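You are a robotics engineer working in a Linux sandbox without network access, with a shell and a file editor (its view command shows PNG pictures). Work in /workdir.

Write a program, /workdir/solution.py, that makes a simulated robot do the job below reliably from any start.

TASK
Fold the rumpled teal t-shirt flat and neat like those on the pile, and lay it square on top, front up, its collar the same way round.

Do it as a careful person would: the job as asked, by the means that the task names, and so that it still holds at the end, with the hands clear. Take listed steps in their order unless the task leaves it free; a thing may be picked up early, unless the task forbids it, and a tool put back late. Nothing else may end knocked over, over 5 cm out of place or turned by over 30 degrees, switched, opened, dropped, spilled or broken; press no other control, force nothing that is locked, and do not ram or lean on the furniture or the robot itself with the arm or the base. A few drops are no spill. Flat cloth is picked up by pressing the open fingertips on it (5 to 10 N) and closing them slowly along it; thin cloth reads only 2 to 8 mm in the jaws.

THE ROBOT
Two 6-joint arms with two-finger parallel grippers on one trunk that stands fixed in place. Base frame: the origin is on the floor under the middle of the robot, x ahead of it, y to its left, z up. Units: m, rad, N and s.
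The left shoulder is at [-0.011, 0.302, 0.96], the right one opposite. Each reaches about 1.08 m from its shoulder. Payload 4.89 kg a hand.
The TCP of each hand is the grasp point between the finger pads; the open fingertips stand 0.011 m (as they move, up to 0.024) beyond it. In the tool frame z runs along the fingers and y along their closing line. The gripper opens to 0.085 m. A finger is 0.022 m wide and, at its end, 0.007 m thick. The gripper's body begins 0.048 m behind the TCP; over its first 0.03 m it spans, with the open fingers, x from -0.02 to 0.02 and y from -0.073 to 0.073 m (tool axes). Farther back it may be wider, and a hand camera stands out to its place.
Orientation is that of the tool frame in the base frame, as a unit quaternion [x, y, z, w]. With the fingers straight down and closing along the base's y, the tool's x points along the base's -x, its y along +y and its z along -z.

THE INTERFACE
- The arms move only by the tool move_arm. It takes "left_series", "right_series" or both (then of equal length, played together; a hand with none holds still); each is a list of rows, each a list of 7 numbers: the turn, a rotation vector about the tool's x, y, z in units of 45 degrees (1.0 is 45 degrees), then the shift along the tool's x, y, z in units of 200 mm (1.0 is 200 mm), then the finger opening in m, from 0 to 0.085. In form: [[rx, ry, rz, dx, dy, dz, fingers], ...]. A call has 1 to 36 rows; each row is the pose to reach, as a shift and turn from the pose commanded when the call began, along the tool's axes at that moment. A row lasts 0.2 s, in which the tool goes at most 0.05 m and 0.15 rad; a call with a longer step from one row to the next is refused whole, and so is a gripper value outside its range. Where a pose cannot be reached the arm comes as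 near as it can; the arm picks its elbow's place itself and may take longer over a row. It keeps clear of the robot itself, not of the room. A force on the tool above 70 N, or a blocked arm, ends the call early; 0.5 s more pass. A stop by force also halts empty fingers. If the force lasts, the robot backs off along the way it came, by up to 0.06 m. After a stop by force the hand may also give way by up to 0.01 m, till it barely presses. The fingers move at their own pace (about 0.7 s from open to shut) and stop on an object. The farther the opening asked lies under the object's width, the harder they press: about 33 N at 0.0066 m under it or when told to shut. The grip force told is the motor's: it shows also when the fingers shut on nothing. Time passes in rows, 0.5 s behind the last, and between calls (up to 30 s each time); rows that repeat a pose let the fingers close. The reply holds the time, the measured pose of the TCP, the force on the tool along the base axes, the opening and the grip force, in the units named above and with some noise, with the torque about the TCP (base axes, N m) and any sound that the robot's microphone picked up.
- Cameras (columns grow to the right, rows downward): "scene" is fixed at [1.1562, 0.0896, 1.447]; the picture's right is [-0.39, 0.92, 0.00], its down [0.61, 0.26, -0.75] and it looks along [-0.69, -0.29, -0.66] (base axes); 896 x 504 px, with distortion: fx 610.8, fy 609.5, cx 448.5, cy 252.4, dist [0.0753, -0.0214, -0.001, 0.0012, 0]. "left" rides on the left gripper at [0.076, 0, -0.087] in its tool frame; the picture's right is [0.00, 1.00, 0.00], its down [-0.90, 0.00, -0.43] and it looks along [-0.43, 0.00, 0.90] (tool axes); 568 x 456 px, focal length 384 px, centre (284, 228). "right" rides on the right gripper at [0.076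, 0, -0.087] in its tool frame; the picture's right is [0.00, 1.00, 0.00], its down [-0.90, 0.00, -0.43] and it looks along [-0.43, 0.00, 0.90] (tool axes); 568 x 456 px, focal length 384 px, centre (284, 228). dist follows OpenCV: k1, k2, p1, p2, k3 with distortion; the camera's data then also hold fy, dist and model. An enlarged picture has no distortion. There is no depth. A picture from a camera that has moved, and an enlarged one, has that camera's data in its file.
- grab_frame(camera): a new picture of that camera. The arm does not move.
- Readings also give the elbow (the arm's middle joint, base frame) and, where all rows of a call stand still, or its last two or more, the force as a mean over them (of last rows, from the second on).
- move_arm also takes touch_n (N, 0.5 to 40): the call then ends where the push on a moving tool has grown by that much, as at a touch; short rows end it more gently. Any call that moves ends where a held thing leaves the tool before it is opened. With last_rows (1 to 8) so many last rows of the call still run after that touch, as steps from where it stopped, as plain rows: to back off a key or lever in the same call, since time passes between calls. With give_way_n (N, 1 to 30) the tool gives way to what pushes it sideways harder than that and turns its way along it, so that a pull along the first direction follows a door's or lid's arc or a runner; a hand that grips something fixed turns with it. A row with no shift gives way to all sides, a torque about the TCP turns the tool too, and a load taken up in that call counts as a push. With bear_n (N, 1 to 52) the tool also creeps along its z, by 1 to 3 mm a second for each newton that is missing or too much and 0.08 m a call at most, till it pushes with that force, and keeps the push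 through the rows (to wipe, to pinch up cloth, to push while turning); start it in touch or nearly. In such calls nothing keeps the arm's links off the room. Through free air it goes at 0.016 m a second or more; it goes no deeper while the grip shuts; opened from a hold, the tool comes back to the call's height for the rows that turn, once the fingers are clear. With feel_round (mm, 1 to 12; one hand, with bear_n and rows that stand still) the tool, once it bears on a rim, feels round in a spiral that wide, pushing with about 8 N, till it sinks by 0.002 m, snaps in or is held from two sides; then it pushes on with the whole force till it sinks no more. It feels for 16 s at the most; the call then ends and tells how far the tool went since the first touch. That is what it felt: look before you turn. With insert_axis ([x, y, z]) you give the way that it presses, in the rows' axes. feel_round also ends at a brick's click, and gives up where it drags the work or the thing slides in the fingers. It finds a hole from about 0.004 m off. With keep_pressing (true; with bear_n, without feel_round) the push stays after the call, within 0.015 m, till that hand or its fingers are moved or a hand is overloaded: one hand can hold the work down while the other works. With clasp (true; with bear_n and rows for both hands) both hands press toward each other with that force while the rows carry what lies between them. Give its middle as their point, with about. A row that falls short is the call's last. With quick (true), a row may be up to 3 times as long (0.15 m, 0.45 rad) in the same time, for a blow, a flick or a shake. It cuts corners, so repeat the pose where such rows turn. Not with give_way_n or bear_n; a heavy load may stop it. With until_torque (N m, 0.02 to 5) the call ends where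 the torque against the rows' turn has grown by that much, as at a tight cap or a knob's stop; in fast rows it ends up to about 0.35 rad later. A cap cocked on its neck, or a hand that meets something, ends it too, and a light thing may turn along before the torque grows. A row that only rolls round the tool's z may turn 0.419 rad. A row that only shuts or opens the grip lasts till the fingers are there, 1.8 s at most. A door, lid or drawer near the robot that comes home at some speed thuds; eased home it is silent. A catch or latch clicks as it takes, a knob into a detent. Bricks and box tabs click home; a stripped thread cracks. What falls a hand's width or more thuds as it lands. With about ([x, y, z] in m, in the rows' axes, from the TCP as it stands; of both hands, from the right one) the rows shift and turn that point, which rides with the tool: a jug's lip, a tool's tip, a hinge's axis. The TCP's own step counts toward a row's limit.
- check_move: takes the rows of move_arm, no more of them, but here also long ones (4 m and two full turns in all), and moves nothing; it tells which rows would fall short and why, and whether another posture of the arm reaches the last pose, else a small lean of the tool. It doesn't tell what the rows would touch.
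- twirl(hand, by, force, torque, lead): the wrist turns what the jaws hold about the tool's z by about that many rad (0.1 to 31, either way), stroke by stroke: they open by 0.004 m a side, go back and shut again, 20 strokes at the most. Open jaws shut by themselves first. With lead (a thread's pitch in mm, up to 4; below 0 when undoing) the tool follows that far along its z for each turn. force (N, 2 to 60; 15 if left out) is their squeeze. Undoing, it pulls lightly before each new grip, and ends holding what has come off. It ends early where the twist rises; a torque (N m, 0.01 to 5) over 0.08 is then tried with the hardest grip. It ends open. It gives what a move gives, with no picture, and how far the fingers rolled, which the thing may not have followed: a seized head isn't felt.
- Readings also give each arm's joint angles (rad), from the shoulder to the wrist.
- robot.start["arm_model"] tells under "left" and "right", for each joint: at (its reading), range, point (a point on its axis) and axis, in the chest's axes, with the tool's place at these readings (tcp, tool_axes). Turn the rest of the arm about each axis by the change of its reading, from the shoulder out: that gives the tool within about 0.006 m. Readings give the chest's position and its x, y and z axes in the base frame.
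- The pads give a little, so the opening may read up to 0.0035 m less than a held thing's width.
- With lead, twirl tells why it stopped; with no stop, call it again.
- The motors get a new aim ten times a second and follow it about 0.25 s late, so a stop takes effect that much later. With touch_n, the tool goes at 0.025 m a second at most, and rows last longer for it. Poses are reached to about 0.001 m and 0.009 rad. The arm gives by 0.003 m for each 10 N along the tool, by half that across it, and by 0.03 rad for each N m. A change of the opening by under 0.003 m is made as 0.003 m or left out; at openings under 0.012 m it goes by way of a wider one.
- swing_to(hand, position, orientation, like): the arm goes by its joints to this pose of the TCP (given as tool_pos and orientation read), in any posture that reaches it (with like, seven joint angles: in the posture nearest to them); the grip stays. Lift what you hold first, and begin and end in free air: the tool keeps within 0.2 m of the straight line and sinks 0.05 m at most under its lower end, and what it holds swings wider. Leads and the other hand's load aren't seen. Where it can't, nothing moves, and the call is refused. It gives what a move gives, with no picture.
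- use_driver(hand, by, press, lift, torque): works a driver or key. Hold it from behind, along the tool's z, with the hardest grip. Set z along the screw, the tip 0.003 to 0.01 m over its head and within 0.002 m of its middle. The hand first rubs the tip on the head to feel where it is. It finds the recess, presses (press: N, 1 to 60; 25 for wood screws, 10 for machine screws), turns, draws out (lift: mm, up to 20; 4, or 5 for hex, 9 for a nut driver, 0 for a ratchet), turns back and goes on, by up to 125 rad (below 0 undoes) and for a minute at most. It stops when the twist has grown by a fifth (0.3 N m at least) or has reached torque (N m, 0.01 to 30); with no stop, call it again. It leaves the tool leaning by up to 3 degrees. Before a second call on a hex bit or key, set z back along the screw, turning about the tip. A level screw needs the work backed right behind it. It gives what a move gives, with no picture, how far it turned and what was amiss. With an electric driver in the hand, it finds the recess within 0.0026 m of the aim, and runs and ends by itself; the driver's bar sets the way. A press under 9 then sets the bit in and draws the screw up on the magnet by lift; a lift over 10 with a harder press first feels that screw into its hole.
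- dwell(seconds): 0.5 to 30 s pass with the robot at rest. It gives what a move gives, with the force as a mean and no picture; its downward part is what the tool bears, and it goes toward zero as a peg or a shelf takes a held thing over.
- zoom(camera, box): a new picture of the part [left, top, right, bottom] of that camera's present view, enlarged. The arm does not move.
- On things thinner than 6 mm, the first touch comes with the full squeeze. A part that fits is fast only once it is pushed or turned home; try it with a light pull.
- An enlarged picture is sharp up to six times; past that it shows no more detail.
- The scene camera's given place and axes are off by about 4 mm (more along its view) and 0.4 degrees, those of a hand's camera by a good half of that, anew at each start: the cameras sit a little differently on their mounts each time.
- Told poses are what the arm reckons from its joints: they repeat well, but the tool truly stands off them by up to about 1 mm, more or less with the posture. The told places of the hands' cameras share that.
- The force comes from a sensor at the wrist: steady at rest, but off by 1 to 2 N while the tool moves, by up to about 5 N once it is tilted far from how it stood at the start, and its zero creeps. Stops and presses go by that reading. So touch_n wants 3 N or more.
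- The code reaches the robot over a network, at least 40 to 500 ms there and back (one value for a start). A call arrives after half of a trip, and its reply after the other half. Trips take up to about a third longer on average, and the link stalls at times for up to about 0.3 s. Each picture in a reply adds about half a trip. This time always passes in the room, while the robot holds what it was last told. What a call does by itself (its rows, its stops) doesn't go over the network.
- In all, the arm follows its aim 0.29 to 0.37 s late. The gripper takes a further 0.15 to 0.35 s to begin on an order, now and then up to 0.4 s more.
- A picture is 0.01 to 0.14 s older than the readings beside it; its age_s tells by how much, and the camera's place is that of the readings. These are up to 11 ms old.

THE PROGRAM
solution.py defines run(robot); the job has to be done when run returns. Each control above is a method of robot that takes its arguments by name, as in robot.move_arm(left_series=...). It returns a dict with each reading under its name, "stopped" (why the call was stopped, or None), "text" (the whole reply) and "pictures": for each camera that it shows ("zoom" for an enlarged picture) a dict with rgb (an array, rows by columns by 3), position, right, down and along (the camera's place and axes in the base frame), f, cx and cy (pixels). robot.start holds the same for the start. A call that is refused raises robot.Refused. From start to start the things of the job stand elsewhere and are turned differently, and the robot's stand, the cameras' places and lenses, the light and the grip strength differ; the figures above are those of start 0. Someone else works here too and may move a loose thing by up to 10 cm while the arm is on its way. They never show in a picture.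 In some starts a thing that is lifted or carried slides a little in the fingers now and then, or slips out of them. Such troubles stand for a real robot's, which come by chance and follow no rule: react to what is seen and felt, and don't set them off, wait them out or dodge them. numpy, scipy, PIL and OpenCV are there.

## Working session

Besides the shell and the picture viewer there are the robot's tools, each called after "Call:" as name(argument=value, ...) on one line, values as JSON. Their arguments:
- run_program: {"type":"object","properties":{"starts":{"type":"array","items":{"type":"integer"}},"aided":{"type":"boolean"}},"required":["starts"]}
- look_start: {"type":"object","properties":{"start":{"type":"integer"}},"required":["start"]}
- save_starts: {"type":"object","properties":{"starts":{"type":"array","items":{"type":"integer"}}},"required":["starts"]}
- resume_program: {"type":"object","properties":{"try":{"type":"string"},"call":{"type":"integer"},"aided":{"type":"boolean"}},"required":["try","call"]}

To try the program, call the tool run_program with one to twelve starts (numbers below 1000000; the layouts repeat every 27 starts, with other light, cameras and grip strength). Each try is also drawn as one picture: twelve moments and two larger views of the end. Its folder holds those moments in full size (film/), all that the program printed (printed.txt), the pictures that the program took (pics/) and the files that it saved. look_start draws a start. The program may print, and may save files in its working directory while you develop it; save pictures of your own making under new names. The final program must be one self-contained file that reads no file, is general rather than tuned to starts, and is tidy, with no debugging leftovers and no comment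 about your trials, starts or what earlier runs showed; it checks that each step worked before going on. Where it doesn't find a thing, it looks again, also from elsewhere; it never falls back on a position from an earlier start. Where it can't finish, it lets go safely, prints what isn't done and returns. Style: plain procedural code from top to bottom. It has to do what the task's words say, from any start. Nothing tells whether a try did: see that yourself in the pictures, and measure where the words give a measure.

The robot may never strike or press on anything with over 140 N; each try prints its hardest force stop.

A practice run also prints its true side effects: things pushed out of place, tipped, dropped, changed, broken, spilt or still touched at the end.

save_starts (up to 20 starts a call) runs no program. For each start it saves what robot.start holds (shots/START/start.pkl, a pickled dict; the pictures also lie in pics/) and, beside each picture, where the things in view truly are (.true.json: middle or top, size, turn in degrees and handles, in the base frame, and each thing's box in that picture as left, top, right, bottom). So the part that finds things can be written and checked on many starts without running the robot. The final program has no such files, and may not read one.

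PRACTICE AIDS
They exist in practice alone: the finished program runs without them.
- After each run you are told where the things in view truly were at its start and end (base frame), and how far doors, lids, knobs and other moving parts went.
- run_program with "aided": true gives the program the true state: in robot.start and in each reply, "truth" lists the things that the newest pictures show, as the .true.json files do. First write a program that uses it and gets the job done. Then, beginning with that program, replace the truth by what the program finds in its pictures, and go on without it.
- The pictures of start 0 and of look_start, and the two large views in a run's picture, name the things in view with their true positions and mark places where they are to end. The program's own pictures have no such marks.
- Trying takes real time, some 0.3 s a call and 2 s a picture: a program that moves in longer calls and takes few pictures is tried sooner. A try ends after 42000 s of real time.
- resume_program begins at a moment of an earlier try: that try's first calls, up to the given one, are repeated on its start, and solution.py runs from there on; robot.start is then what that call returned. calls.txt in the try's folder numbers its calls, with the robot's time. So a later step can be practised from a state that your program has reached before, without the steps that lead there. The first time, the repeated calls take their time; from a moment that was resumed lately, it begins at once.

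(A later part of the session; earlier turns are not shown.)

```bash
cd /workdir && ls && wc -l src/*.py dev/*.py && cat dev/build.sh && cat src/10_head.py src/20_arms.py
```

```text
__pycache__
dev
pics
runs
shots
solution.py
src
start0
view
   29 src/10_head.py
  258 src/20_arms.py
  107 src/30_sight.py
  136 src/40_shapes.py
  174 src/50_room.py
  442 src/60_steps.py
   11 dev/all.py
  177 dev/base.py
   88 dev/devlog.py
   29 dev/e.py
   12 dev/ed.py
    7 dev/env.py
   33 dev/exp.py
   36 dev/fake.py
    6 dev/fin.py
    9 dev/grid.py
   10 dev/grips.py
    9 dev/last.py
   11 dev/maps.py
   10 dev/mapset.py
   12 dev/montage.py
   15 dev/pics.py
   15 dev/run_survey.py
   10 dev/show.py
    5 dev/t1.py
   16 dev/t2.py
   12 dev/t3.py
   16 dev/t4.py
   17 dev/t5.py
   22 dev/x.py
   55 dev/xbag.py
   21 dev/xhead.py
   54 dev/xlib.py
 1864 total
#!/bin/bash
cd /workdir; cat src/*.py dev/devlog.py > solution.py; [ -n "$1" ] && echo "$1" >> solution.py; python3 -m py_compile solution.py
"""Unfold a rumpled t-shirt with two arms, fold it and lay it on the pile."""
import cv2
import numpy as np
from numpy.linalg import norm
from scipy import ndimage
from scipy.spatial.transform import Rotation

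SIDE = {'left': 1, 'right': -1}
OTHER = {'left': 'right', 'right': 'left'}
UP = np.array([0.0, 0.0, 1.0])
QUARTER = np.pi / 2
TIP = 0.022                              # shut fingertips beyond the TCP
CAMERA = np.array([0.076, 0.0, -0.087])  # hand camera in the tool frame
CAMERA_PITCH = 0.445                     # between its view and the fingers
GIVE = 0.0003                            # of the arm, in m for each N
WIDE = 0.085                             # the fingers' full opening
SLOW, BRISK, FAST = 0.043, 0.07, 0.125    # m in a row

READ = {}   # newest readings
AIMED = {}  # pose last asked of each hand
GRIP = {}   # opening last asked of each hand
ROOM = {}   # table: top, edge (near side), back, wall (right side)
PILE = {}   # middle, facing (toward the collar), size, height, print, side (its right edge), home (while it is slid aside)
SQUINT = {}  # by how many pixels each hand camera looks beside its told axis


class Trouble(Exception):
    """A step did not work out."""


# ---------------------------------------------------------------- arms

def pose(hand):
    return np.array(READ[hand + '_tool_pos']), Rotation.from_quat(READ[hand + '_orientation']).as_matrix()


def fingertip(hand):
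    p, axes = pose(hand)
    return p + TIP * axes[:, 2]


def heading(angle):
    return np.stack([np.cos(angle), np.sin(angle)], -1)


def bearing(v):
    return np.arctan2(v[..., 1], v[..., 0])


def wrap(angle, period=2 * np.pi):
    return (angle + period / 2) % period - period / 2


def above(xy, height):
    return np.array([xy[0], xy[1], ROOM['top'] + height])


def arm_base(hand):
    return np.array([0.06, 0.42 * SIDE[hand], 0.0]) + READ['chest position']


def tool_axes(yaw, lean):
    """Axes of a hand turned by yaw whose fingers lean from straight down along the vector lean (rad)."""
    lean = np.atleast_2d(lean)
    tilt = Rotation.from_rotvec(np.stack([lean[:, 1], -lean[:, 0], 0 * lean[:, 0]], -1))
    spin = Rotation.from_rotvec(np.reshape(yaw, (-1, 1)) * UP)
    return tilt.as_matrix() @ spin.as_matrix() * [-1, 1, -1]


def tool_pose(tip, yaw, lean):
    axes = tool_axes(yaw, lean)[0]
    return tip - TIP * axes[:, 2], axes


def lean_of(axes):
    return np.arccos(np.clip(-axes[2, 2], -1, 1)) * heading(bearing(axes[:, 2]))


GIRTH = np.array([0.075, 0.06, 0.06, 0.06, 0.07, 0.06, 0.045, 0.045, 0.045, 0.055, 0.055, 0.055, 0.045, 0.045, 0.035, 0.03])


def skeleton(hand, tip, yaw, lean):
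    """Balls of radius GIRTH along the arm for each yaw and lean, and how far (m) each posture is out of bounds."""
    axes = tool_axes(yaw, lean)
    base, along = arm_base(hand), axes[:, :, 2]
    wrist = tip - (0.242 + TIP) * along
    out = np.maximum(np.hypot(*(wrist - base)[:, :2].T), 0.14)
    swing = bearing(wrist - base) + SIDE[hand] * np.arcsin(0.134 / out)
    ahead = np.column_stack([heading(swing), 0 * swing])
    aside = np.cross(UP, ahead)
    inward = -SIDE[hand] * aside
    link = np.cross(along, aside)
    squareness = norm(link, axis=1)
    knuckle = wrist - 0.1 * link / (squareness[:, None] + 1e-9)
    cuff = knuckle - 0.134 * inward
    span = norm(cuff - base, axis=1)
    rise = np.arctan2(cuff[:, 2] - base[2], ((cuff - base) * ahead).sum(1))
    rise += np.arccos(np.clip((0.425 ** 2 + span ** 2 - 0.392 ** 2) / (0.85 * span), -1, 1))
    upper = 0.425 * (np.cos(rise)[:, None] * ahead + np.sin(rise)[:, None] * UP)
    camera = tip - TIP * along + axes @ CAMERA
    balls = np.stack([base + 0.138 * inward + k * upper for k in np.linspace(0, 1, 5)]
                     + [cuff + k * (base + upper - cuff) for k in np.linspace(1, 0, 5)]
                     + [knuckle, wrist, wrist + 0.08 * along, wrist + 0.16 * along, tip - 0.04 * along, camera], 1)
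    lowest = np.minimum.reduce([camera[:, 2] - 0.042, cuff[:, 2] - 0.09,
                                tip[2] - 0.07 * along[:, 2] - 0.065 * abs(axes[:, 2, 1]) - 0.005])
    roll = np.arctan2((np.cross(link, axes[:, :, 0]) * along).sum(1), -(link * axes[:, :, 0]).sum(1))
    roll = yaw - swing + wrap(roll - yaw + swing)
    excess = [0.1 * (abs(roll) - 2.9), span - 0.806, 0.24 - span, 0.3 - out, 0.3 * (0.45 - squareness), ROOM['top'] - lowest,
              ROOM['wall'] + 0.03 - (balls[:, :, 1] - GIRTH).min(1), (balls[:, :, 0] + GIRTH).max(1) + 0.03 - ROOM['back']]
    return balls, np.maximum(excess, 0).sum(0)


def crowding(balls, other):
    """How far (m) each posture comes inside the margin round the other arm."""
    square = (balls ** 2).sum(-1)[..., None] + (other ** 2).sum(-1) - 2 * balls @ other.T
    gap = np.sqrt(np.maximum(square, 0)) - GIRTH[:, None] - GIRTH
    return np.maximum(0.035 - gap.min((1, 2)), 0)


def square_grid(half, step):
    ticks = np.arange(-half, half + step / 2, step)
    return np.stack(np.meshgrid(ticks, ticks), -1).reshape(-1, 2)


def choose_leans(aims, now):
    """Lean the hands in aims {hand: (tip, yaw, liked lean)} as near to the liked as reach, walls and the other arm allow.

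    now holds (tip, yaw, lean) of both hands before; returns the same after, and how far it stays out of bounds.
    """
    new = {hand: (*aims.get(hand, state)[:2], state[2]) for hand, state in now.items()}
    balls = {hand: skeleton(hand, *state)[0][0] for hand, state in new.items()}
    faults = {}
    for grid in square_grid(1.2, 0.2), square_grid(0.3, 0.075), square_grid(0.06, 0.02):
        for hand, (tip, yaw, liked) in aims.items():
            leans = np.vstack([new[hand][2] + grid, liked])
            mine, fault = skeleton(hand, tip, yaw, leans)
            fault += crowding(mine, balls[OTHER[hand]])
            best = np.argmin(((leans - liked) ** 2).sum(1) + 100 * fault)
            new[hand], balls[hand], faults[hand] = (tip, yaw, leans[best]), mine[best], fault[best]
    return new, max(faults.values())


def stance(hands=SIDE):
    """(fingertip, yaw, lean) of the hands as they were last aimed."""
    states = {}
    for hand in hands:
        (p, axes), joints = AIMED[hand], READ[hand + '_joint angles']
        lean = lean_of(axes)
        about = SIDE[hand] * (joints[6] - joints[0])
        yaw = bearing(tool_axes(0, lean)[0].T @ axes[:, 0] * [1, -1, 1])
        states[hand] = p + TIP * axes[:, 2], about + wrap(yaw - about), lean
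    return states


def play(robot, stops, pace=SLOW, settle=0, **options):
    """Move through stops, each {hand: (fingertip, yaw, lean)}, with the openings in GRIP. Returns why it stopped, or None."""
    now, rows = {hand: AIMED[hand] for hand in stops[0]}, []
    for stop in stops:
        new = {hand: tool_pose(*state) for hand, state in stop.items()}
        shift = {hand: new[hand][0] - now[hand][0] for hand in now}
        twist = {hand: Rotation.from_matrix(now[hand][1].T @ new[hand][1]).as_rotvec() for hand in now}
        count = int(max(max(norm(shift[hand]), norm(twist[hand]) / 3.1) for hand in now) / pace) + 1
        rows += [{hand: (p + k * shift[hand], axes @ Rotation.from_rotvec(k * twist[hand]).as_matrix())
                  for hand, (p, axes) in now.items()} for k in np.arange(1, count + 1) / count]
        now = new
    rows += rows[-1:] * settle
    while rows:
        part, rows = rows[:36], rows[36:]
        series = {}
        for hand in now:
            start, frame = AIMED[hand]
            series[hand + '_series'] = [np.r_[Rotation.from_matrix(frame.T @ row[hand][1]).as_rotvec() / (np.pi / 4),
                                              frame.T @ (row[hand][0] - start) / 0.2, GRIP[hand]].tolist() for row in part]
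        READ.update(robot.move_arm(**series, quick=pace > SLOW, **options))
        AIMED.update(part[-1])
        log_move(series, now, pace > SLOW, options)  #dev
        short = [hand for hand in now if norm(AIMED[hand][0] - pose(hand)[0]) > 0.02]
        AIMED.update({hand: pose(hand) for hand in now if READ['stopped'] or hand in short or hand + ' hand out of reach' in READ['text']})
        if READ['stopped'] or short:
            return READ['stopped'] or 'an arm fell short of its aim'
    return None


def plan(waypoints):
    """Stops for waypoints, each {hand: (fingertip[, yaw[, liked lean]])}, with more stops on the long legs."""
    now = last = stance()
    stops = []
    for waypoint in waypoints:
        aims = {hand: (np.asarray(aim[0], float), aim[1] if len(aim) > 1 else last[hand][1],
                       np.asarray(aim[2] if len(aim) > 2 else (0, 0), float)) for hand, aim in waypoint.items()}
        count = int(max(max(norm(aims[hand][0] - last[hand][0]) / 0.245,
                            abs(aims[hand][1] - last[hand][1]) / 1.15) for hand in aims)) + 1
        for k in np.arange(1, count + 1) / count:
            now, fault = choose_leans({hand: tuple(a + k * (b - a) for a, b in zip(last[hand], aims[hand])) for hand in aims}, now)
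            if fault > 0.004: log('   strained', {h: now[h][0] for h in aims}, round(fault, 3))  #dev
            stops.append({hand: now[hand] for hand in aims})
        last = aims
    return stops


def carry(robot, *waypoints, **options):
    stopped = play(robot, plan(waypoints), **options)
    if stopped:
        raise Trouble(stopped)


def set_fingers(robot, hands, opening):
    GRIP.update(dict.fromkeys(hands, opening))
    play(robot, [stance(hands)])


def viewpoint(eye, pitch, yaw=0.0):
    """The aim that puts a hand's camera at eye, looking pitch ahead of straight down."""
    lean = (pitch - CAMERA_PITCH) * heading(yaw)
    return eye + tool_axes(yaw, lean)[0] @ (TIP * UP - CAMERA), yaw, lean


def raise_hands(hands, height):
    """A waypoint that takes those of the hands that are lower straight up to this height over the table."""
    return {hand: (np.r_[tip[:2], max(tip[2], ROOM['top'] + height)], yaw, lean)
            for hand, (tip, yaw, lean) in stance(hands).items()}


def park(robot, hand):
    carry(robot, raise_hands([hand], 0.15), {hand: (above([0.5, 0.1 + 0.42 * SIDE[hand]], 0.35), 0)}, pace=FAST)


def pinch_aims(spots, level=0.0):
    """Aims for spots {hand: (xy, yaw)}. The hands tilt only about their closing line, so both fingertips bear alike."""
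    turns, tilts = (square_grid(0.72, 0.06) * [1.25, 1]).T
    options, balls = {}, {hand: skeleton(hand, *state)[0][0] for hand, state in stance().items()}
    for hand, (xy, yaw) in spots.items():
        leans = tilts[:, None] * heading(yaw + turns)
        options[hand] = leans, *skeleton(hand, above(xy, level + 0.005), yaw + turns, leans)
        balls[hand] = options[hand][1][np.argmin(tilts ** 2 + turns ** 2 + 100 * options[hand][2])]
    aims, faults = {}, {}
    for hand in 3 * sorted(spots, reverse=True):
        leans, mine, fault = options[hand]
        fault = fault + crowding(mine, balls[OTHER[hand]])
        best = np.argmin(tilts ** 2 + turns ** 2 + 100 * fault)
        tip = above(spots[hand][0], level + 0.002 + 0.009 * abs(np.sin(tilts[best])))
        aims[hand], balls[hand], faults[hand] = (tip, spots[hand][1] + turns[best], leans[best]), mine[best], fault[best]
    return aims, max(faults.values())


def pinch(robot, cloth, spots, opening=0.04, least=0.0012, level=0.0):
    """Press the open fingertips on a patch of cloth at spots {hand: (xy, yaw)} and shut them.

    A hand that then holds less than least opens again and tries deeper in the cloth.
    """
    for attempt in range(3):
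        aims, fault = pinch_aims(spots, level)
        log('pinch', *[np.r_[s[0], s[1], aims[h][1]] for h, s in spots.items()], round(fault, 3))  #dev
        if fault > 0.028:
            raise Trouble('the cloth lies out of reach')

        def over(rise):
            return {hand: (tip + rise * UP, yaw, lean) for hand, (tip, yaw, lean) in aims.items()}

        if attempt:
            set_fingers(robot, aims, opening)
        GRIP.update(dict.fromkeys(aims, opening))
        approach = [] if attempt else plan([over(0.13)]) + [over(0.045)]
        stopped = play(robot, approach + [over(rise) for rise in (0.015, 0.004, 0)], FAST)
        if stopped:
            raise Trouble(stopped)
        GRIP.update(dict.fromkeys(aims, 0.0))
        ease = {hand: np.clip(GIVE * (READ[hand + '_force'][2] - 6 - 2 * attempt), -0.002, 0.006) for hand in aims}
        play(robot, [{hand: over(ease[hand])[hand] for hand in aims}])
        if any(READ[hand + '_gripper_width'] > 0.009 for hand in aims):
            set_fingers(robot, aims, 0.0)
        spots = {hand: (xy + 0.005 * heading(bearing(cloth['middle'] - xy)), yaw)
                 for hand, (xy, yaw) in spots.items() if READ[hand + '_gripper_width'] < least}
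        if not spots:
            return
        opening += 0.01
    check_hold(spots)


def holding(hand):
    return GRIP[hand] == 0 and READ[hand + '_gripper_width'] > 0.0008



def check_hold(hands):
    if not all(holding(hand) for hand in hands):
        raise Trouble('the cloth is not in the fingers')
```

```bash
cd /workdir && cat src/30_sight.py src/40_shapes.py
```

```text
# ---------------------------------------------------------------- sight

CELL = 0.002
MAP_X, MAP_Y = np.arange(0.05, 1.45, CELL), np.arange(-0.9, 0.9, CELL)


def cell_xy(cells):
    return np.asarray(cells) * CELL + [MAP_X[0], MAP_Y[0]]


def xy_cell(xy):
    cells = np.rint((np.asarray(xy) - [MAP_X[0], MAP_Y[0]]) / CELL).astype(int)
    return tuple(np.moveaxis(np.clip(cells, 0, [len(MAP_X) - 1, len(MAP_Y) - 1]), -1, 0))


def disc(radius):
    size = 2 * round(radius / CELL) + 1
    return cv2.getStructuringElement(cv2.MORPH_ELLIPSE, (size, size))


def shoot(robot, hand):
    reply = robot.grab_frame(camera=hand)
    if hand == 'right': log_truth(reply, hand)  #dev
    return reply['pictures'][hand]


def develop(shot, hand):
    """Add to a hand camera's picture what is teal in it and what the open fingers leave in sight."""
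    rgb = cv2.GaussianBlur(shot['rgb'].astype(np.float32), (0, 0), 0.8)
    excess = rgb[..., 1] - rgb[..., 0]
    teal = (excess > 0.19 * (rgb[..., 1] + rgb[..., 0])) & (excess > 8)
    rows, columns = np.indices(teal.shape)
    clear = (rows < shot['cy'] + 0.1 * shot['f']) | (abs(columns - shot['cx']) < 0.31 * shot['f'])
    centre = np.array([shot['cx'], shot['cy']]) - 0.5 + SQUINT[hand]
    frame = np.array([shot['right'], shot['down'], shot['along']])
    lens = np.array([[shot['f'], 0, centre[0]], [0, shot['f'], centre[1]], [0, 0, 1]])
    return {'rgb': rgb, 'teal': teal & clear, 'clear': clear, 'eye': np.array(shot['position']), 'matrix': lens @ frame}


def on_level(view, layer, z):
    """A layer of a view, drawn on the map as if all of it lay at height z."""
    warp = view['matrix'] @ np.column_stack([[CELL, 0, 0], [0, CELL, 0], [MAP_X[0], MAP_Y[0], z] - view['eye']])[:, [1, 0, 2]]
    return cv2.warpPerspective(view[layer].astype(np.float32), warp, (len(MAP_Y), len(MAP_X)),
                               flags=cv2.INTER_LINEAR | cv2.WARP_INVERSE_MAP)


def patches(views, z, left_end=1.0):
    """The teal patches on the map, largest first, with the holes that a print makes and the outline that is cut from view."""
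    teal = sum((on_level(view, 'teal', z) > 0.45).astype(np.uint8) for view in views)
    seen = sum((on_level(view, 'clear', z) > 0.55).astype(np.uint8) for view in views)
    mask = cv2.morphologyEx(((teal > 0) & (teal >= seen) & (MAP_Y < left_end)).astype(np.uint8), cv2.MORPH_OPEN, disc(0.002))
    unseen = cv2.dilate((seen == 0).astype(np.uint8), disc(0.004))
    found = []
    for contour in cv2.findContours(mask, cv2.RETR_EXTERNAL, cv2.CHAIN_APPROX_NONE)[0]:
        area = cv2.contourArea(contour) * CELL ** 2
        if area > 0.008:
            cells = cv2.drawContours(np.zeros_like(mask), [contour], 0, 1, -1)
            rim = contour[:, 0, ::-1]
            found.append({'cells': cells, 'area': area, 'outline': cell_xy(rim), 'middle': middle_of(cells),
                          'print': cv2.morphologyEx(cells & ~mask, cv2.MORPH_OPEN, disc(0.006)),
                          'cut': unseen[tuple(rim.T)].sum() * CELL})
    return sorted(found, key=lambda patch: -patch['area'])


def middle_of(cells):
    moments = cv2.moments(cells, True)
    return cell_xy([moments['m01'] / moments['m00'], moments['m10'] / moments['m00']])


def squint_between(one, other, z):
    """A camera's pointing error in pixels, from two views straight down from one spot, half a turn apart."""
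    both = (on_level(one, 'clear', z) > 0.9) & (on_level(other, 'clear', z) > 0.9)
    first, second = (cv2.GaussianBlur(on_level(view, 'teal', z), (0, 0), 2) for view in (one, other))
    rim = np.argwhere((cv2.erode(both.astype(np.uint8), np.ones((31, 31))) > 0) & (abs(first - 0.5) < 0.45))[::3]
    if len(rim) < 100:
        return None
    shift = np.zeros(2)
    for grid in square_grid(12, 2), square_grid(1.5, 0.25):
        there = ndimage.map_coordinates(second, (rim + (shift + grid)[:, None]).T, order=1)
        misfit = abs(there.T - first[tuple(rim.T)]).mean(1)
        shift = shift + grid[np.argmin(misfit)]
    if misfit.min() > 0.08:
        return None
    below = [0, 0, z - other['eye'][2]]
    seen, meant = other['matrix'] @ (below + np.r_[shift * CELL / 2, 0]), other['matrix'] @ below
    return seen[:2] / seen[2] - meant[:2] / meant[2]


def first_seam(colour, start, direction):
    """Going from a row of a colour map, the first row where the colour changes all along it, else the last row."""
    change = np.ma.masked_invalid(colour[4:] - colour[:-4])
    seam = np.pad(abs(np.ma.median(change, 1)).max(1).filled(0) * (change[..., 0].count(1) > 8), 2)[start::direction]
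    first = np.argmax(seam > 0.06) if seam.max() > 0.06 else len(seam) - 1
    return start + direction * (first + np.argmax(seam[first:first + 4]))


def table_bounds(view, inside):
    """Where the table's plain top ends, going out from a point on it: the near edge, the back and the right side."""
    view['bare'] = view['clear'] & (cv2.dilate(view['teal'].astype(np.uint8), np.ones((25, 25))) == 0)
    colour = np.log(on_level(view, 'rgb', ROOM['top']) + 10)
    colour[on_level(view, 'bare', ROOM['top']) < 0.99] = np.nan
    row, column = xy_cell(inside)
    near, far = (first_seam(colour[:, column - 40:column + 200:4], row, direction) for direction in (-1, 1))
    side = first_seam(colour[near + 10:far - 10:4].swapaxes(0, 1), column, -1)
    return {'edge': MAP_X[near], 'back': MAP_X[far], 'wall': MAP_Y[side]}


# ---------------------------------------------------------------- shapes

# Half the outline of the spread shirt: (toward the hem, to the side) from the middle between the collar's tips.
COLLAR_TIP, SHOULDER, SLEEVE_TIP, HEM_CORNER = np.array([[0, 0.074], [0.062, 0.208], [0.162, 0.36], [0.67, 0.24]])
NECK = np.array([[0.023, 0], [0.021, 0.025], [0.014, 0.052], COLLAR_TIP, [0.021, 0.096], [0.036, 0.14]])
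MIRROR = np.array([1, -1])
ALL_ROUND = np.arange(-np.pi, np.pi, 0.08)


def dots(*lines, spacing=0.008):
    """Evenly spaced points along polylines."""
    return np.vstack([np.linspace(a, b, int(norm(np.subtract(b, a)) / spacing) + 1, endpoint=False)
                      for line in lines for a, b in zip(line, line[1:])])


def place(frame, points):
    """Points of a frame (origin, angle) in the base frame."""
    origin, angle = frame
    return origin + np.asarray(points) @ heading(np.array([angle, angle + QUARTER]))


def local(frame, points):
    origin, angle = frame
    return (points - origin) @ heading(np.array([angle, angle + QUARTER])).T


def fit(patch, pattern, angles, near=None, anchor=COLLAR_TIP):
    """The frame in which a part of the shirt's outline, with anchor on it, best matches a patch's, and the mean distance left."""
    rim = np.ones_like(patch['cells'])
    rim[xy_cell(patch['outline'])] = 0
    distance = np.minimum(cv2.distanceTransform(rim, cv2.DIST_L2, 5) * CELL, 0.02)
    tips = patch['outline'][::2]
    if near is not None:
        tips = tips[np.argsort(norm(tips - near, axis=1))[:24]]

    def best_at(angle, tips):
        origins = tips - place((0, angle), anchor)
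        misfits = distance[xy_cell(origins[:, None] + place((0, angle), pattern))].mean(1)
        return (origins[np.argmin(misfits)], angle), misfits.min()

    rough = sorted((best_at(angle, tips) for angle in angles), key=lambda trial: trial[1])[:5]
    return min((best_at(frame[1] + turn, place(frame, anchor) + square_grid(0.008, 0.002))
                for frame, _ in rough for turn in np.linspace(-0.05, 0.05, 9)), key=lambda trial: trial[1])


def covers(patch, points):
    return patch['cells'][xy_cell(points)] > 0


def edge_point(patch, start, angle, reach=0.3):
    """The last point of a patch on a ray."""
    ray = start + np.arange(0, reach, CELL / 2)[:, None] * heading(angle)
    return ray[np.flatnonzero(np.r_[True, covers(patch, ray[1:])])[-1]]


def farthest(patch, angle, near=None, radius=0.08):
    """The point of the outline, or of its part round near, that lies farthest in a direction."""
    points = patch['outline']
    if near is not None:
        apart = norm(points - near, axis=1)
        points = points[apart <= max(radius, apart.min())]
    return points[np.argmax(points @ heading(angle))]


def inward(patch, tip, depth):
    """The point that lies this deep in the cloth behind a tip of its outline."""
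    around = tip + dots(*[[(0, 0), 0.04 * heading(angle)] for angle in np.arange(0, 6.28, 0.1)])
    return tip + depth * heading(bearing((around - tip)[covers(patch, around)].sum(0)))


def loose_ends(patch):
    """The narrow parts that stick out of a heap, largest first, each as its tip, its direction and its length."""
    body = cv2.morphologyEx(patch['cells'], cv2.MORPH_OPEN, disc(0.032))
    away = cv2.distanceTransform(1 - body, cv2.DIST_L2, 5) * patch['cells'] * CELL
    count, labels = cv2.connectedComponents((away > 0.003).astype(np.uint8))
    ends = []
    for label in np.argsort(-np.bincount(labels.ravel())[1:])[:4] + 1:
        cells = np.argwhere(labels == label)
        far = away[tuple(cells.T)]
        if len(cells) * CELL ** 2 > 1.5e-4:
            tip = cell_xy(cells[far > far.max() - 0.004].mean(0))
            ends.append((tip, bearing(tip - inward(patch, tip, 1)), far.max()))
    return ends


def oblong(patch, angle):
    """The rectangle round a patch, turned nearest to angle: its frame, its length and width, and how full it is."""
    turned = np.radians(cv2.minAreaRect(patch['outline'].astype(np.float32))[2])
    angle += wrap(turned - angle, QUARTER)
    points = local((0, angle), patch['outline'])
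    size = np.ptp(points, axis=0) + CELL
    return (place((0, angle), (points.min(0) + points.max(0)) / 2), angle), size, patch['area'] / size.prod()


def edge_line(patch, frame, stations, side):
    """A frame along the straight line that best follows a patch's edge on one side (+1 or -1) of a frame's first axis."""
    points = local(frame, np.array([edge_point(patch, place(frame, (u, 0)), frame[1] + side * QUARTER) for u in stations]))
    slope, offset = np.polyfit(*points.T, 1)
    return place(frame, (0, offset)), frame[1] + np.arctan(slope)


def shows_print(patch):
    return patch['print'].sum() * CELL ** 2 > 0.001


def collars(patch):
    """Each collar that shows in the outline with a shoulder beside it: its frame and that shoulder's side (+1 or -1)."""
    pattern = dots(NECK[:4] * MIRROR, NECK, [NECK[-1], SHOULDER])
    found = []
    for side in 1, -1:
        collar, misfit = fit(patch, pattern * [1, side], ALL_ROUND)
        log('   collar', side, collar[0], round(collar[1], 2), round(misfit, 4))  #dev
        if misfit < 0.0035 and covers(patch, place(collar, [(0.1, 0), (0.25, 0.1 * side)])).all():
            found.append((collar, side))
    return found


def hem_corner(patch):
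    """The square corner of a spread hem that points to the robot and to the left, or None."""
    pattern = dots([(0.38, 0.245), HEM_CORNER, (0.67, -0.05)], spacing=0.015)
    body, misfit = fit(patch, pattern, QUARTER + np.arange(-0.4, 0.41, 0.05), farthest(patch, 1.5 * QUARTER), HEM_CORNER)
    log('   hem', round(body[1], 2), round(misfit, 4))  #dev
    return farthest(patch, body[1] + np.pi / 4, place(body, HEM_CORNER)) if misfit < 0.007 and patch['area'] > 0.18 else None


def near_half(patch):
    """The frames of body and collar if the shirt lies collar to the right with its near half spread out, else None."""
    pattern = dots(NECK, [NECK[-1], SHOULDER], [(0.33, 0.247), HEM_CORNER, (0.67, -0.08)], spacing=0.015)
    body, misfit = fit(patch, pattern, QUARTER + np.arange(-0.36, 0.37, 0.04))
    collar, collar_misfit = fit(patch, dots(NECK[:3] * MIRROR, NECK, [NECK[-1], (0.047, 0.172)]),
                                body[1] + np.arange(-0.2, 0.21, 0.05), place(body, COLLAR_TIP))
    filled = covers(patch, place(body, square_grid(1, 0.2) * [0.27, 0.14] + [0.36, 0.06])).mean()
    if misfit < 0.0125: log('   near half', round(body[1], 2), round(misfit, 4), round(collar_misfit, 4), round(filled, 2))  #dev
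    return (body, collar) if misfit < 0.0105 and collar_misfit < 0.005 and filled > 0.96 else None
```

```bash
cd /workdir && cat src/50_room.py; cat dev/devlog.py
```

```text
# ---------------------------------------------------------------- table and pile

def glance(robot, aims):
    """Take the open hands to aims and return what their cameras show."""
    GRIP.update(dict.fromkeys(aims, WIDE))
    low = [hand for hand in aims if fingertip(hand)[2] < ROOM['top'] + 0.1]
    carry(robot, *([raise_hands(aims, 0.13)] if low else []), aims, pace=FAST, settle=1)
    return {hand: shoot(robot, hand) for hand in aims}


def looks_folded(patch):
    size, filled = oblong(patch, 0)[1:]
    return shows_print(patch) and filled > 0.8 and size.min() > 0.18


def find_things(robot):
    """Rough patches of the pile and of the rumpled shirt, and the pictures in which they were found."""
    for x, left_y, right_y in (0.4, 0.42, -0.22), (0.55, 0.25, -0.15), (0.3, 0.6, -0.3):
        shots = glance(robot, {'left': viewpoint([x, left_y, ROOM['top'] + 0.72], 0.2),
                               'right': viewpoint([x, right_y, ROOM['top'] + 0.72], 0.2)})
        piles = [patch for patch in patches([develop(shots['left'], 'left')], ROOM['top']) if looks_folded(patch)]
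        heaps = [patch for patch in patches([develop(shots['right'], 'right')], ROOM['top'])
                 if piles and norm(patch['middle'] - piles[0]['middle']) > 0.25]
        if heaps:
            return piles[0], heaps[0], shots
    raise Trouble('the shirt and the pile were not both found')


def print_height(views):
    """The level at which two views agree on where the pile's print is."""
    rays = []
    for view in views:
        marks = [patch for patch in patches([view], ROOM['top']) if shows_print(patch)]
        if not marks:
            raise Trouble('the pile was lost from sight')
        rays.append(above(middle_of(max(marks, key=lambda patch: patch['print'].sum())['print']), 0) - view['eye'])
    reach = np.linalg.lstsq(np.column_stack([rays[0], -rays[1]]), views[1]['eye'] - views[0]['eye'], rcond=None)[0]
    if norm(views[0]['eye'] + reach[0] * rays[0] - views[1]['eye'] - reach[1] * rays[1]) > 0.012:
        raise Trouble('the pile moved while it was measured')
    return views[0]['eye'][2] + reach[0] * rays[0][2]


def feel_height(robot, spot, start):
    """The level at which the shut left fingers meet something at a spot, creeping down from the level start."""
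    GRIP['left'] = 0.0
    carry(robot, *[{'left': (np.r_[spot, start + rise], 0)} for rise in (0.08, 0.015, 0)], pace=FAST, settle=1)
    if not play(robot, plan([{'left': (np.r_[spot, start - 0.08], 0)}]), 0.0025, touch_n=3.5):
        raise Trouble('nothing was felt under the hand')
    level = fingertip('left')[2] - 0.002
    carry(robot, {'left': (np.r_[spot, level + 0.1], 0)}, pace=FAST)
    return level


def measure_room(robot):
    """True the hand cameras, measure the heights of pile and table and find the table's edges."""
    SQUINT.update(dict.fromkeys(SIDE, np.zeros(2)))
    ROOM.update(top=READ['chest position'][2] - 0.2, wall=-0.6, back=MAP_X[-1])
    pile, heap, first = find_things(robot)
    x, y = pile['middle']
    eyes = {'left': above([np.clip(x - 0.18, 0.52, 0.62), y - 0.13], 0.6), 'right': above([np.clip(x - 0.18, 0.52, 0.62), -0.2], 0.6)}
    turned = [glance(robot, {hand: viewpoint(eye, 0, yaw) for hand, eye in eyes.items()}) for yaw in (QUARTER, -QUARTER)]
    for hand in SIDE:
        squint = squint_between(*[develop(shots[hand], hand) for shots in turned], ROOM['top'])
        if squint is not None and norm(squint) < 7:
            SQUINT[hand] = squint
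    seen_top = print_height([develop(shots['left'], 'left') for shots in (first, turned[1])])
    log('squint', SQUINT, 'pile top', seen_top)  #dev

    nearer = np.clip(x - 0.15, 0.38, 0.54)
    overview = glance(robot, {'left': (above([x, y], 0.25), 0),
                              'right': viewpoint(above([nearer, -0.27], 0.7), np.arctan2(x + 0.12 - nearer, 0.7))})['right']
    ROOM['top'] = seen_top - 0.12
    pile_top = feel_height(robot, [x, y], seen_top + 0.027)
    bare = [max(x - 0.05, 0.5), (pile['outline'][:, 1].min() + heap['outline'][:, 1].max()) / 2]
    ROOM['top'] = feel_height(robot, bare, pile_top - 0.015)
    ROOM.update(table_bounds(develop(overview, 'right'), heap['middle']))
    PILE.update(height=pile_top - ROOM['top'], middle=pile['middle'], side=pile['outline'][:, 1].min())
    log('room', {k: round(v, 3) for k, v in ROOM.items()}, round(PILE['height'], 4))  #dev


def look_at_shirt(robot, height=0.004):
    """The shirt's patch as both hand cameras see it from above, taking its rim to be this high."""
    x = min(ROOM['edge'] + 0.14, 0.56)
    pitch = np.arctan2(ROOM['edge'] + 0.33 - x, 0.68)
    views, found = [], []
    for aside in 0, 0.08, -0.08:
        shots = glance(robot, {hand: viewpoint(above([x, ROOM['wall'] + 0.49 + 0.218 * side + aside], 0.68), pitch)
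                               for hand, side in SIDE.items()})
        views += [develop(shot, hand) for hand, shot in shots.items()]
        for patch in patches(views, ROOM['top'] + height):
            if patch['outline'][:, 1].max() > PILE['side'] + 0.1 and patch['outline'][:, 1].min() > PILE['side'] - 0.13:
                PILE['side'] = patch['outline'][:, 1].min()
        found = [patch for patch in patches(views, ROOM['top'] + height, PILE['side'] - 0.005) if patch['area'] > 0.02]
        if found and found[0]['cut'] < 0.01:
            break
    if not found:
        raise Trouble('the shirt is not on the table')
    log('look', round(found[0]['area'], 3), 'cut', round(found[0]['cut'], 2), len(views), 'print', round(found[0]['print'].sum() * 0.04))  #dev
    save_map(views, found[0])  #dev
    return found[0]


def look_at_pile(robot, height):
    """The patch of the pile and what lies on it, as the left camera sees it, taking its rim to be this high."""
    middle = PILE['middle']
    for rise in 0.58, 0.6, 0.68:
        x = np.clip(middle[0] - 0.03, 0.42, 1.22 - rise)
        shot = glance(robot, {'left': viewpoint(above([x, middle[1]], rise), np.arctan2(middle[0] + 0.02 - x, rise))})['left']
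        found = [patch for patch in patches([develop(shot, 'left')], ROOM['top'] + height) if patch['area'] > 0.04]
        if found:
            patch = min(found, key=lambda patch: norm(patch['middle'] - middle))
            middle = patch['middle']
            if patch['cut'] < 0.02:
                save_map([develop(shot, 'left')], patch, height)  #dev
                return patch
    raise Trouble('the pile is not in full view')


def measure_pile(robot):
    patch = look_at_pile(robot, PILE['height'] - 0.004)
    collar = fit(patch, dots(NECK[:5] * MIRROR, NECK[:5]), ALL_ROUND)[0]
    (middle, facing), size, _ = oblong(patch, bearing(collar[0] - patch['middle']))
    if not looks_folded(patch):
        raise Trouble('something covers the pile')
    PILE.update(middle=middle, facing=facing, size=size, side=patch['outline'][:, 1].min(), print=middle_of(patch['print']))
    log('pile', middle, round(facing, 3), size)  #dev


def survey(robot):
    for tries_left in 2, 1, 0:
        try:
            measure_room(robot)
            return measure_pile(robot)
        except Trouble as trouble:
            log('TROUBLE', trouble)  #dev
            if not tries_left:
                raise
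            print('Looking again:', trouble)


def push_pile(robot, distance):
    """Slide the pile to the left (or, below 0, to the right) with the open left fingers low on its side."""
    way = np.sign(distance)
    angle = PILE['facing'] + way * QUARTER

    def at(advance, height):
        spot = PILE['middle'] + (advance - PILE['size'][1] / 2 - 0.008) * heading(angle)
        return {'left': (above(spot, height), PILE['facing'] - way * QUARTER, 0.3 * heading(angle))}

    GRIP['left'] = WIDE
    carry(robot, at(-0.05, 0.12), at(-0.04, 0.02), at(-0.035, 0), pace=FAST)
    carry(robot, at(-0.01, 0), at(0.005, 0), at(abs(distance) - 0.01, 0), at(abs(distance), 0), at(abs(distance), 0),
          at(abs(distance) - 0.04, 0), at(abs(distance) - 0.06, 0.11))
    PILE['middle'] = PILE['middle'] + abs(distance) * heading(angle)
    PILE['side'] += distance


def return_pile(robot):
    """If the pile has been slid aside, slide it back until it is seen in its place."""
    if 'home' not in PILE:
        return
    for _ in range(3):
        push_pile(robot, local((PILE['middle'], PILE['facing']), PILE['home'])[1])
        patch = look_at_pile(robot, PILE['height'])
        (middle, facing), _, _ = oblong(patch, PILE['facing'])
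        PILE.update(middle=middle, facing=facing, side=patch['outline'][:, 1].min())
        log('   back', middle - PILE['home'], round(facing, 3))  #dev
        if abs(local((middle, facing), PILE['home'])[1]) < 0.025:
            del PILE['home']
            return
    del PILE['home']
    raise Trouble('the pile did not slide back to its place')


import time, os, pickle
np.set_printoptions(precision=3, suppress=True, linewidth=200, legacy='1.25')
T0 = time.time()

def log(*a):
    with open('log.txt', 'a') as f:
        print('[%5.0f %6.1f]' % (time.time() - T0, READ.get('clock', 0)), *a, file=f)

def log_move(series, path, quick, options):
    r = READ
    log('move', len(next(iter(series.values()))), 'q' if quick else '', options or '', (r['stopped'] or '')[:300],
        *[f"{h[0]} {fingertip(h)} ln{lean_of(pose(h)[1]).round(2)} off{np.rint(1000*(r[h + '_tool_pos']-AIMED[h][0])).astype(int)}{1000*Rotation.from_matrix(AIMED[h][1].T@pose(h)[1]).magnitude():.0f} F{r[h + '_force']} w{r[h + '_gripper_width']} g{r[h + '_gripper_force']}" for h in path],
        [l[:150] for l in r['text'].split('\n') if not l.startswith(('left_', 'right_', 'chest', 'clock', 'left joints', 'right joints', 'stopped', 'stops so'))] or '')

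TRUTH = {}
def log_truth(r, tag=''):
    for t in r.get('truth') or []:
        if 'own_corners' in t:
            TRUTH.update(t)
            log('truth', tag, t['own_corners'], t['neck'], t['lies_open'], t['top_z'])

def variant(tag):
    os.makedirs('/tmp/variants', exist_ok=True)
    for k in range(100):
        try:
            os.mkdir(f'/tmp/variants/{tag}_{k}')
            log('variant', k, time.time())
            return k
        except FileExistsError:
            pass

DEV_ROUNDS, DEV_HEAP = 10, True
MAPS = []
def save_map(views, patch, height=0.004):
    z = ROOM['top'] + height
    w = [on_level(v, 'clear', z) for v in views]
    a = (sum(on_level(v, 'rgb', z) * k[..., None] for v, k in zip(views, w)) / (sum(w)[..., None] + 1e-6)).astype(np.uint8)[..., ::-1].copy()
    a[xy_cell(patch['outline'])] = (0, 0, 255)
    r0, c0 = xy_cell([ROOM['edge'] - 0.06, ROOM['wall'] - 0.02])
    MAPS.append((a, int(r0), int(c0))); write_map()

def write_map():
    a, r0, c0 = MAPS[-1]
    cv2.imwrite('map%02d.jpg' % len(MAPS), a[r0:r0 + 350, c0:c0 + 650])

_pinch = globals().get('pinch')
def pinch(robot, cloth, spots, *a, **k):
    if MAPS:
        for h, (xy, yaw) in spots.items():
            e = [tuple(int(c) for c in xy_cell(xy + s * 0.02 * heading(yaw + QUARTER)))[::-1] for s in (-1, 1)]
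            cv2.line(MAPS[-1][0], *e, (0, 255, 255) if h == 'left' else (255, 0, 255), 2)
        write_map()
    return _pinch(robot, cloth, spots, *a, **k)

def dev_checkpoint(stage, notes):
    log('=== stage', stage, notes)
    if stage >= DEV_UNTIL: raise DevStop()
    pickle.dump((stage, notes, ROOM, PILE, SQUINT, GRIP), open('ck_%06.1f.pkl' % READ['clock'], 'wb'))

def dev_resume(robot, stage, notes):
    if robot.start['clock'] > 1:
        stage, notes, *dicts = pickle.load(open('/tmp/resume.pkl', 'rb'))
        for d, e in zip((ROOM, PILE, SQUINT, GRIP), dicts): d.update(e)
    return stage, notes

def profile(patch):
    P = local((PILE['middle'], PILE['facing']), patch['outline'])
    return np.array([P[:, 0].min(), P[:, 0].max()]), np.rint(1000 * np.array([[f(P[abs(P[:, 0] - u) < 0.03, 1]) for u in np.arange(-0.14, 0.13, 0.05)] for f in (np.min, np.max)])).astype(int).tolist()

def dev_hang():
    if TRUTH:
        l, r = fingertip('left'), fingertip('right')
        P = local(((l + r)[:2] / 2, bearing(l - r) - QUARTER), np.array(TRUTH['own_corners'][:2] + [TRUTH['neck']])[:, :2])
        log('   hang truth H1 H2 neck y', P[:, 1], 'x', P[:, 0], 'drop', round(l[2] - TRUTH['neck'][2], 3), [lean_of(pose(h)[1]).round(2) for h in SIDE])

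def dev_final(robot):
    m = PILE['middle']
    glance(robot, {'right': (above([max(m[0] - 0.03, 0.42), m[1] - 0.42], 0.12), QUARTER, (0, 0.8))})

class DevStop(Exception): pass
DEV_UNTIL = 9
def dev_setup(k): pass
_run = run
def run(robot):
    dev_setup(variant('v'))
    try: _run(robot)
    except DevStop: pass
```

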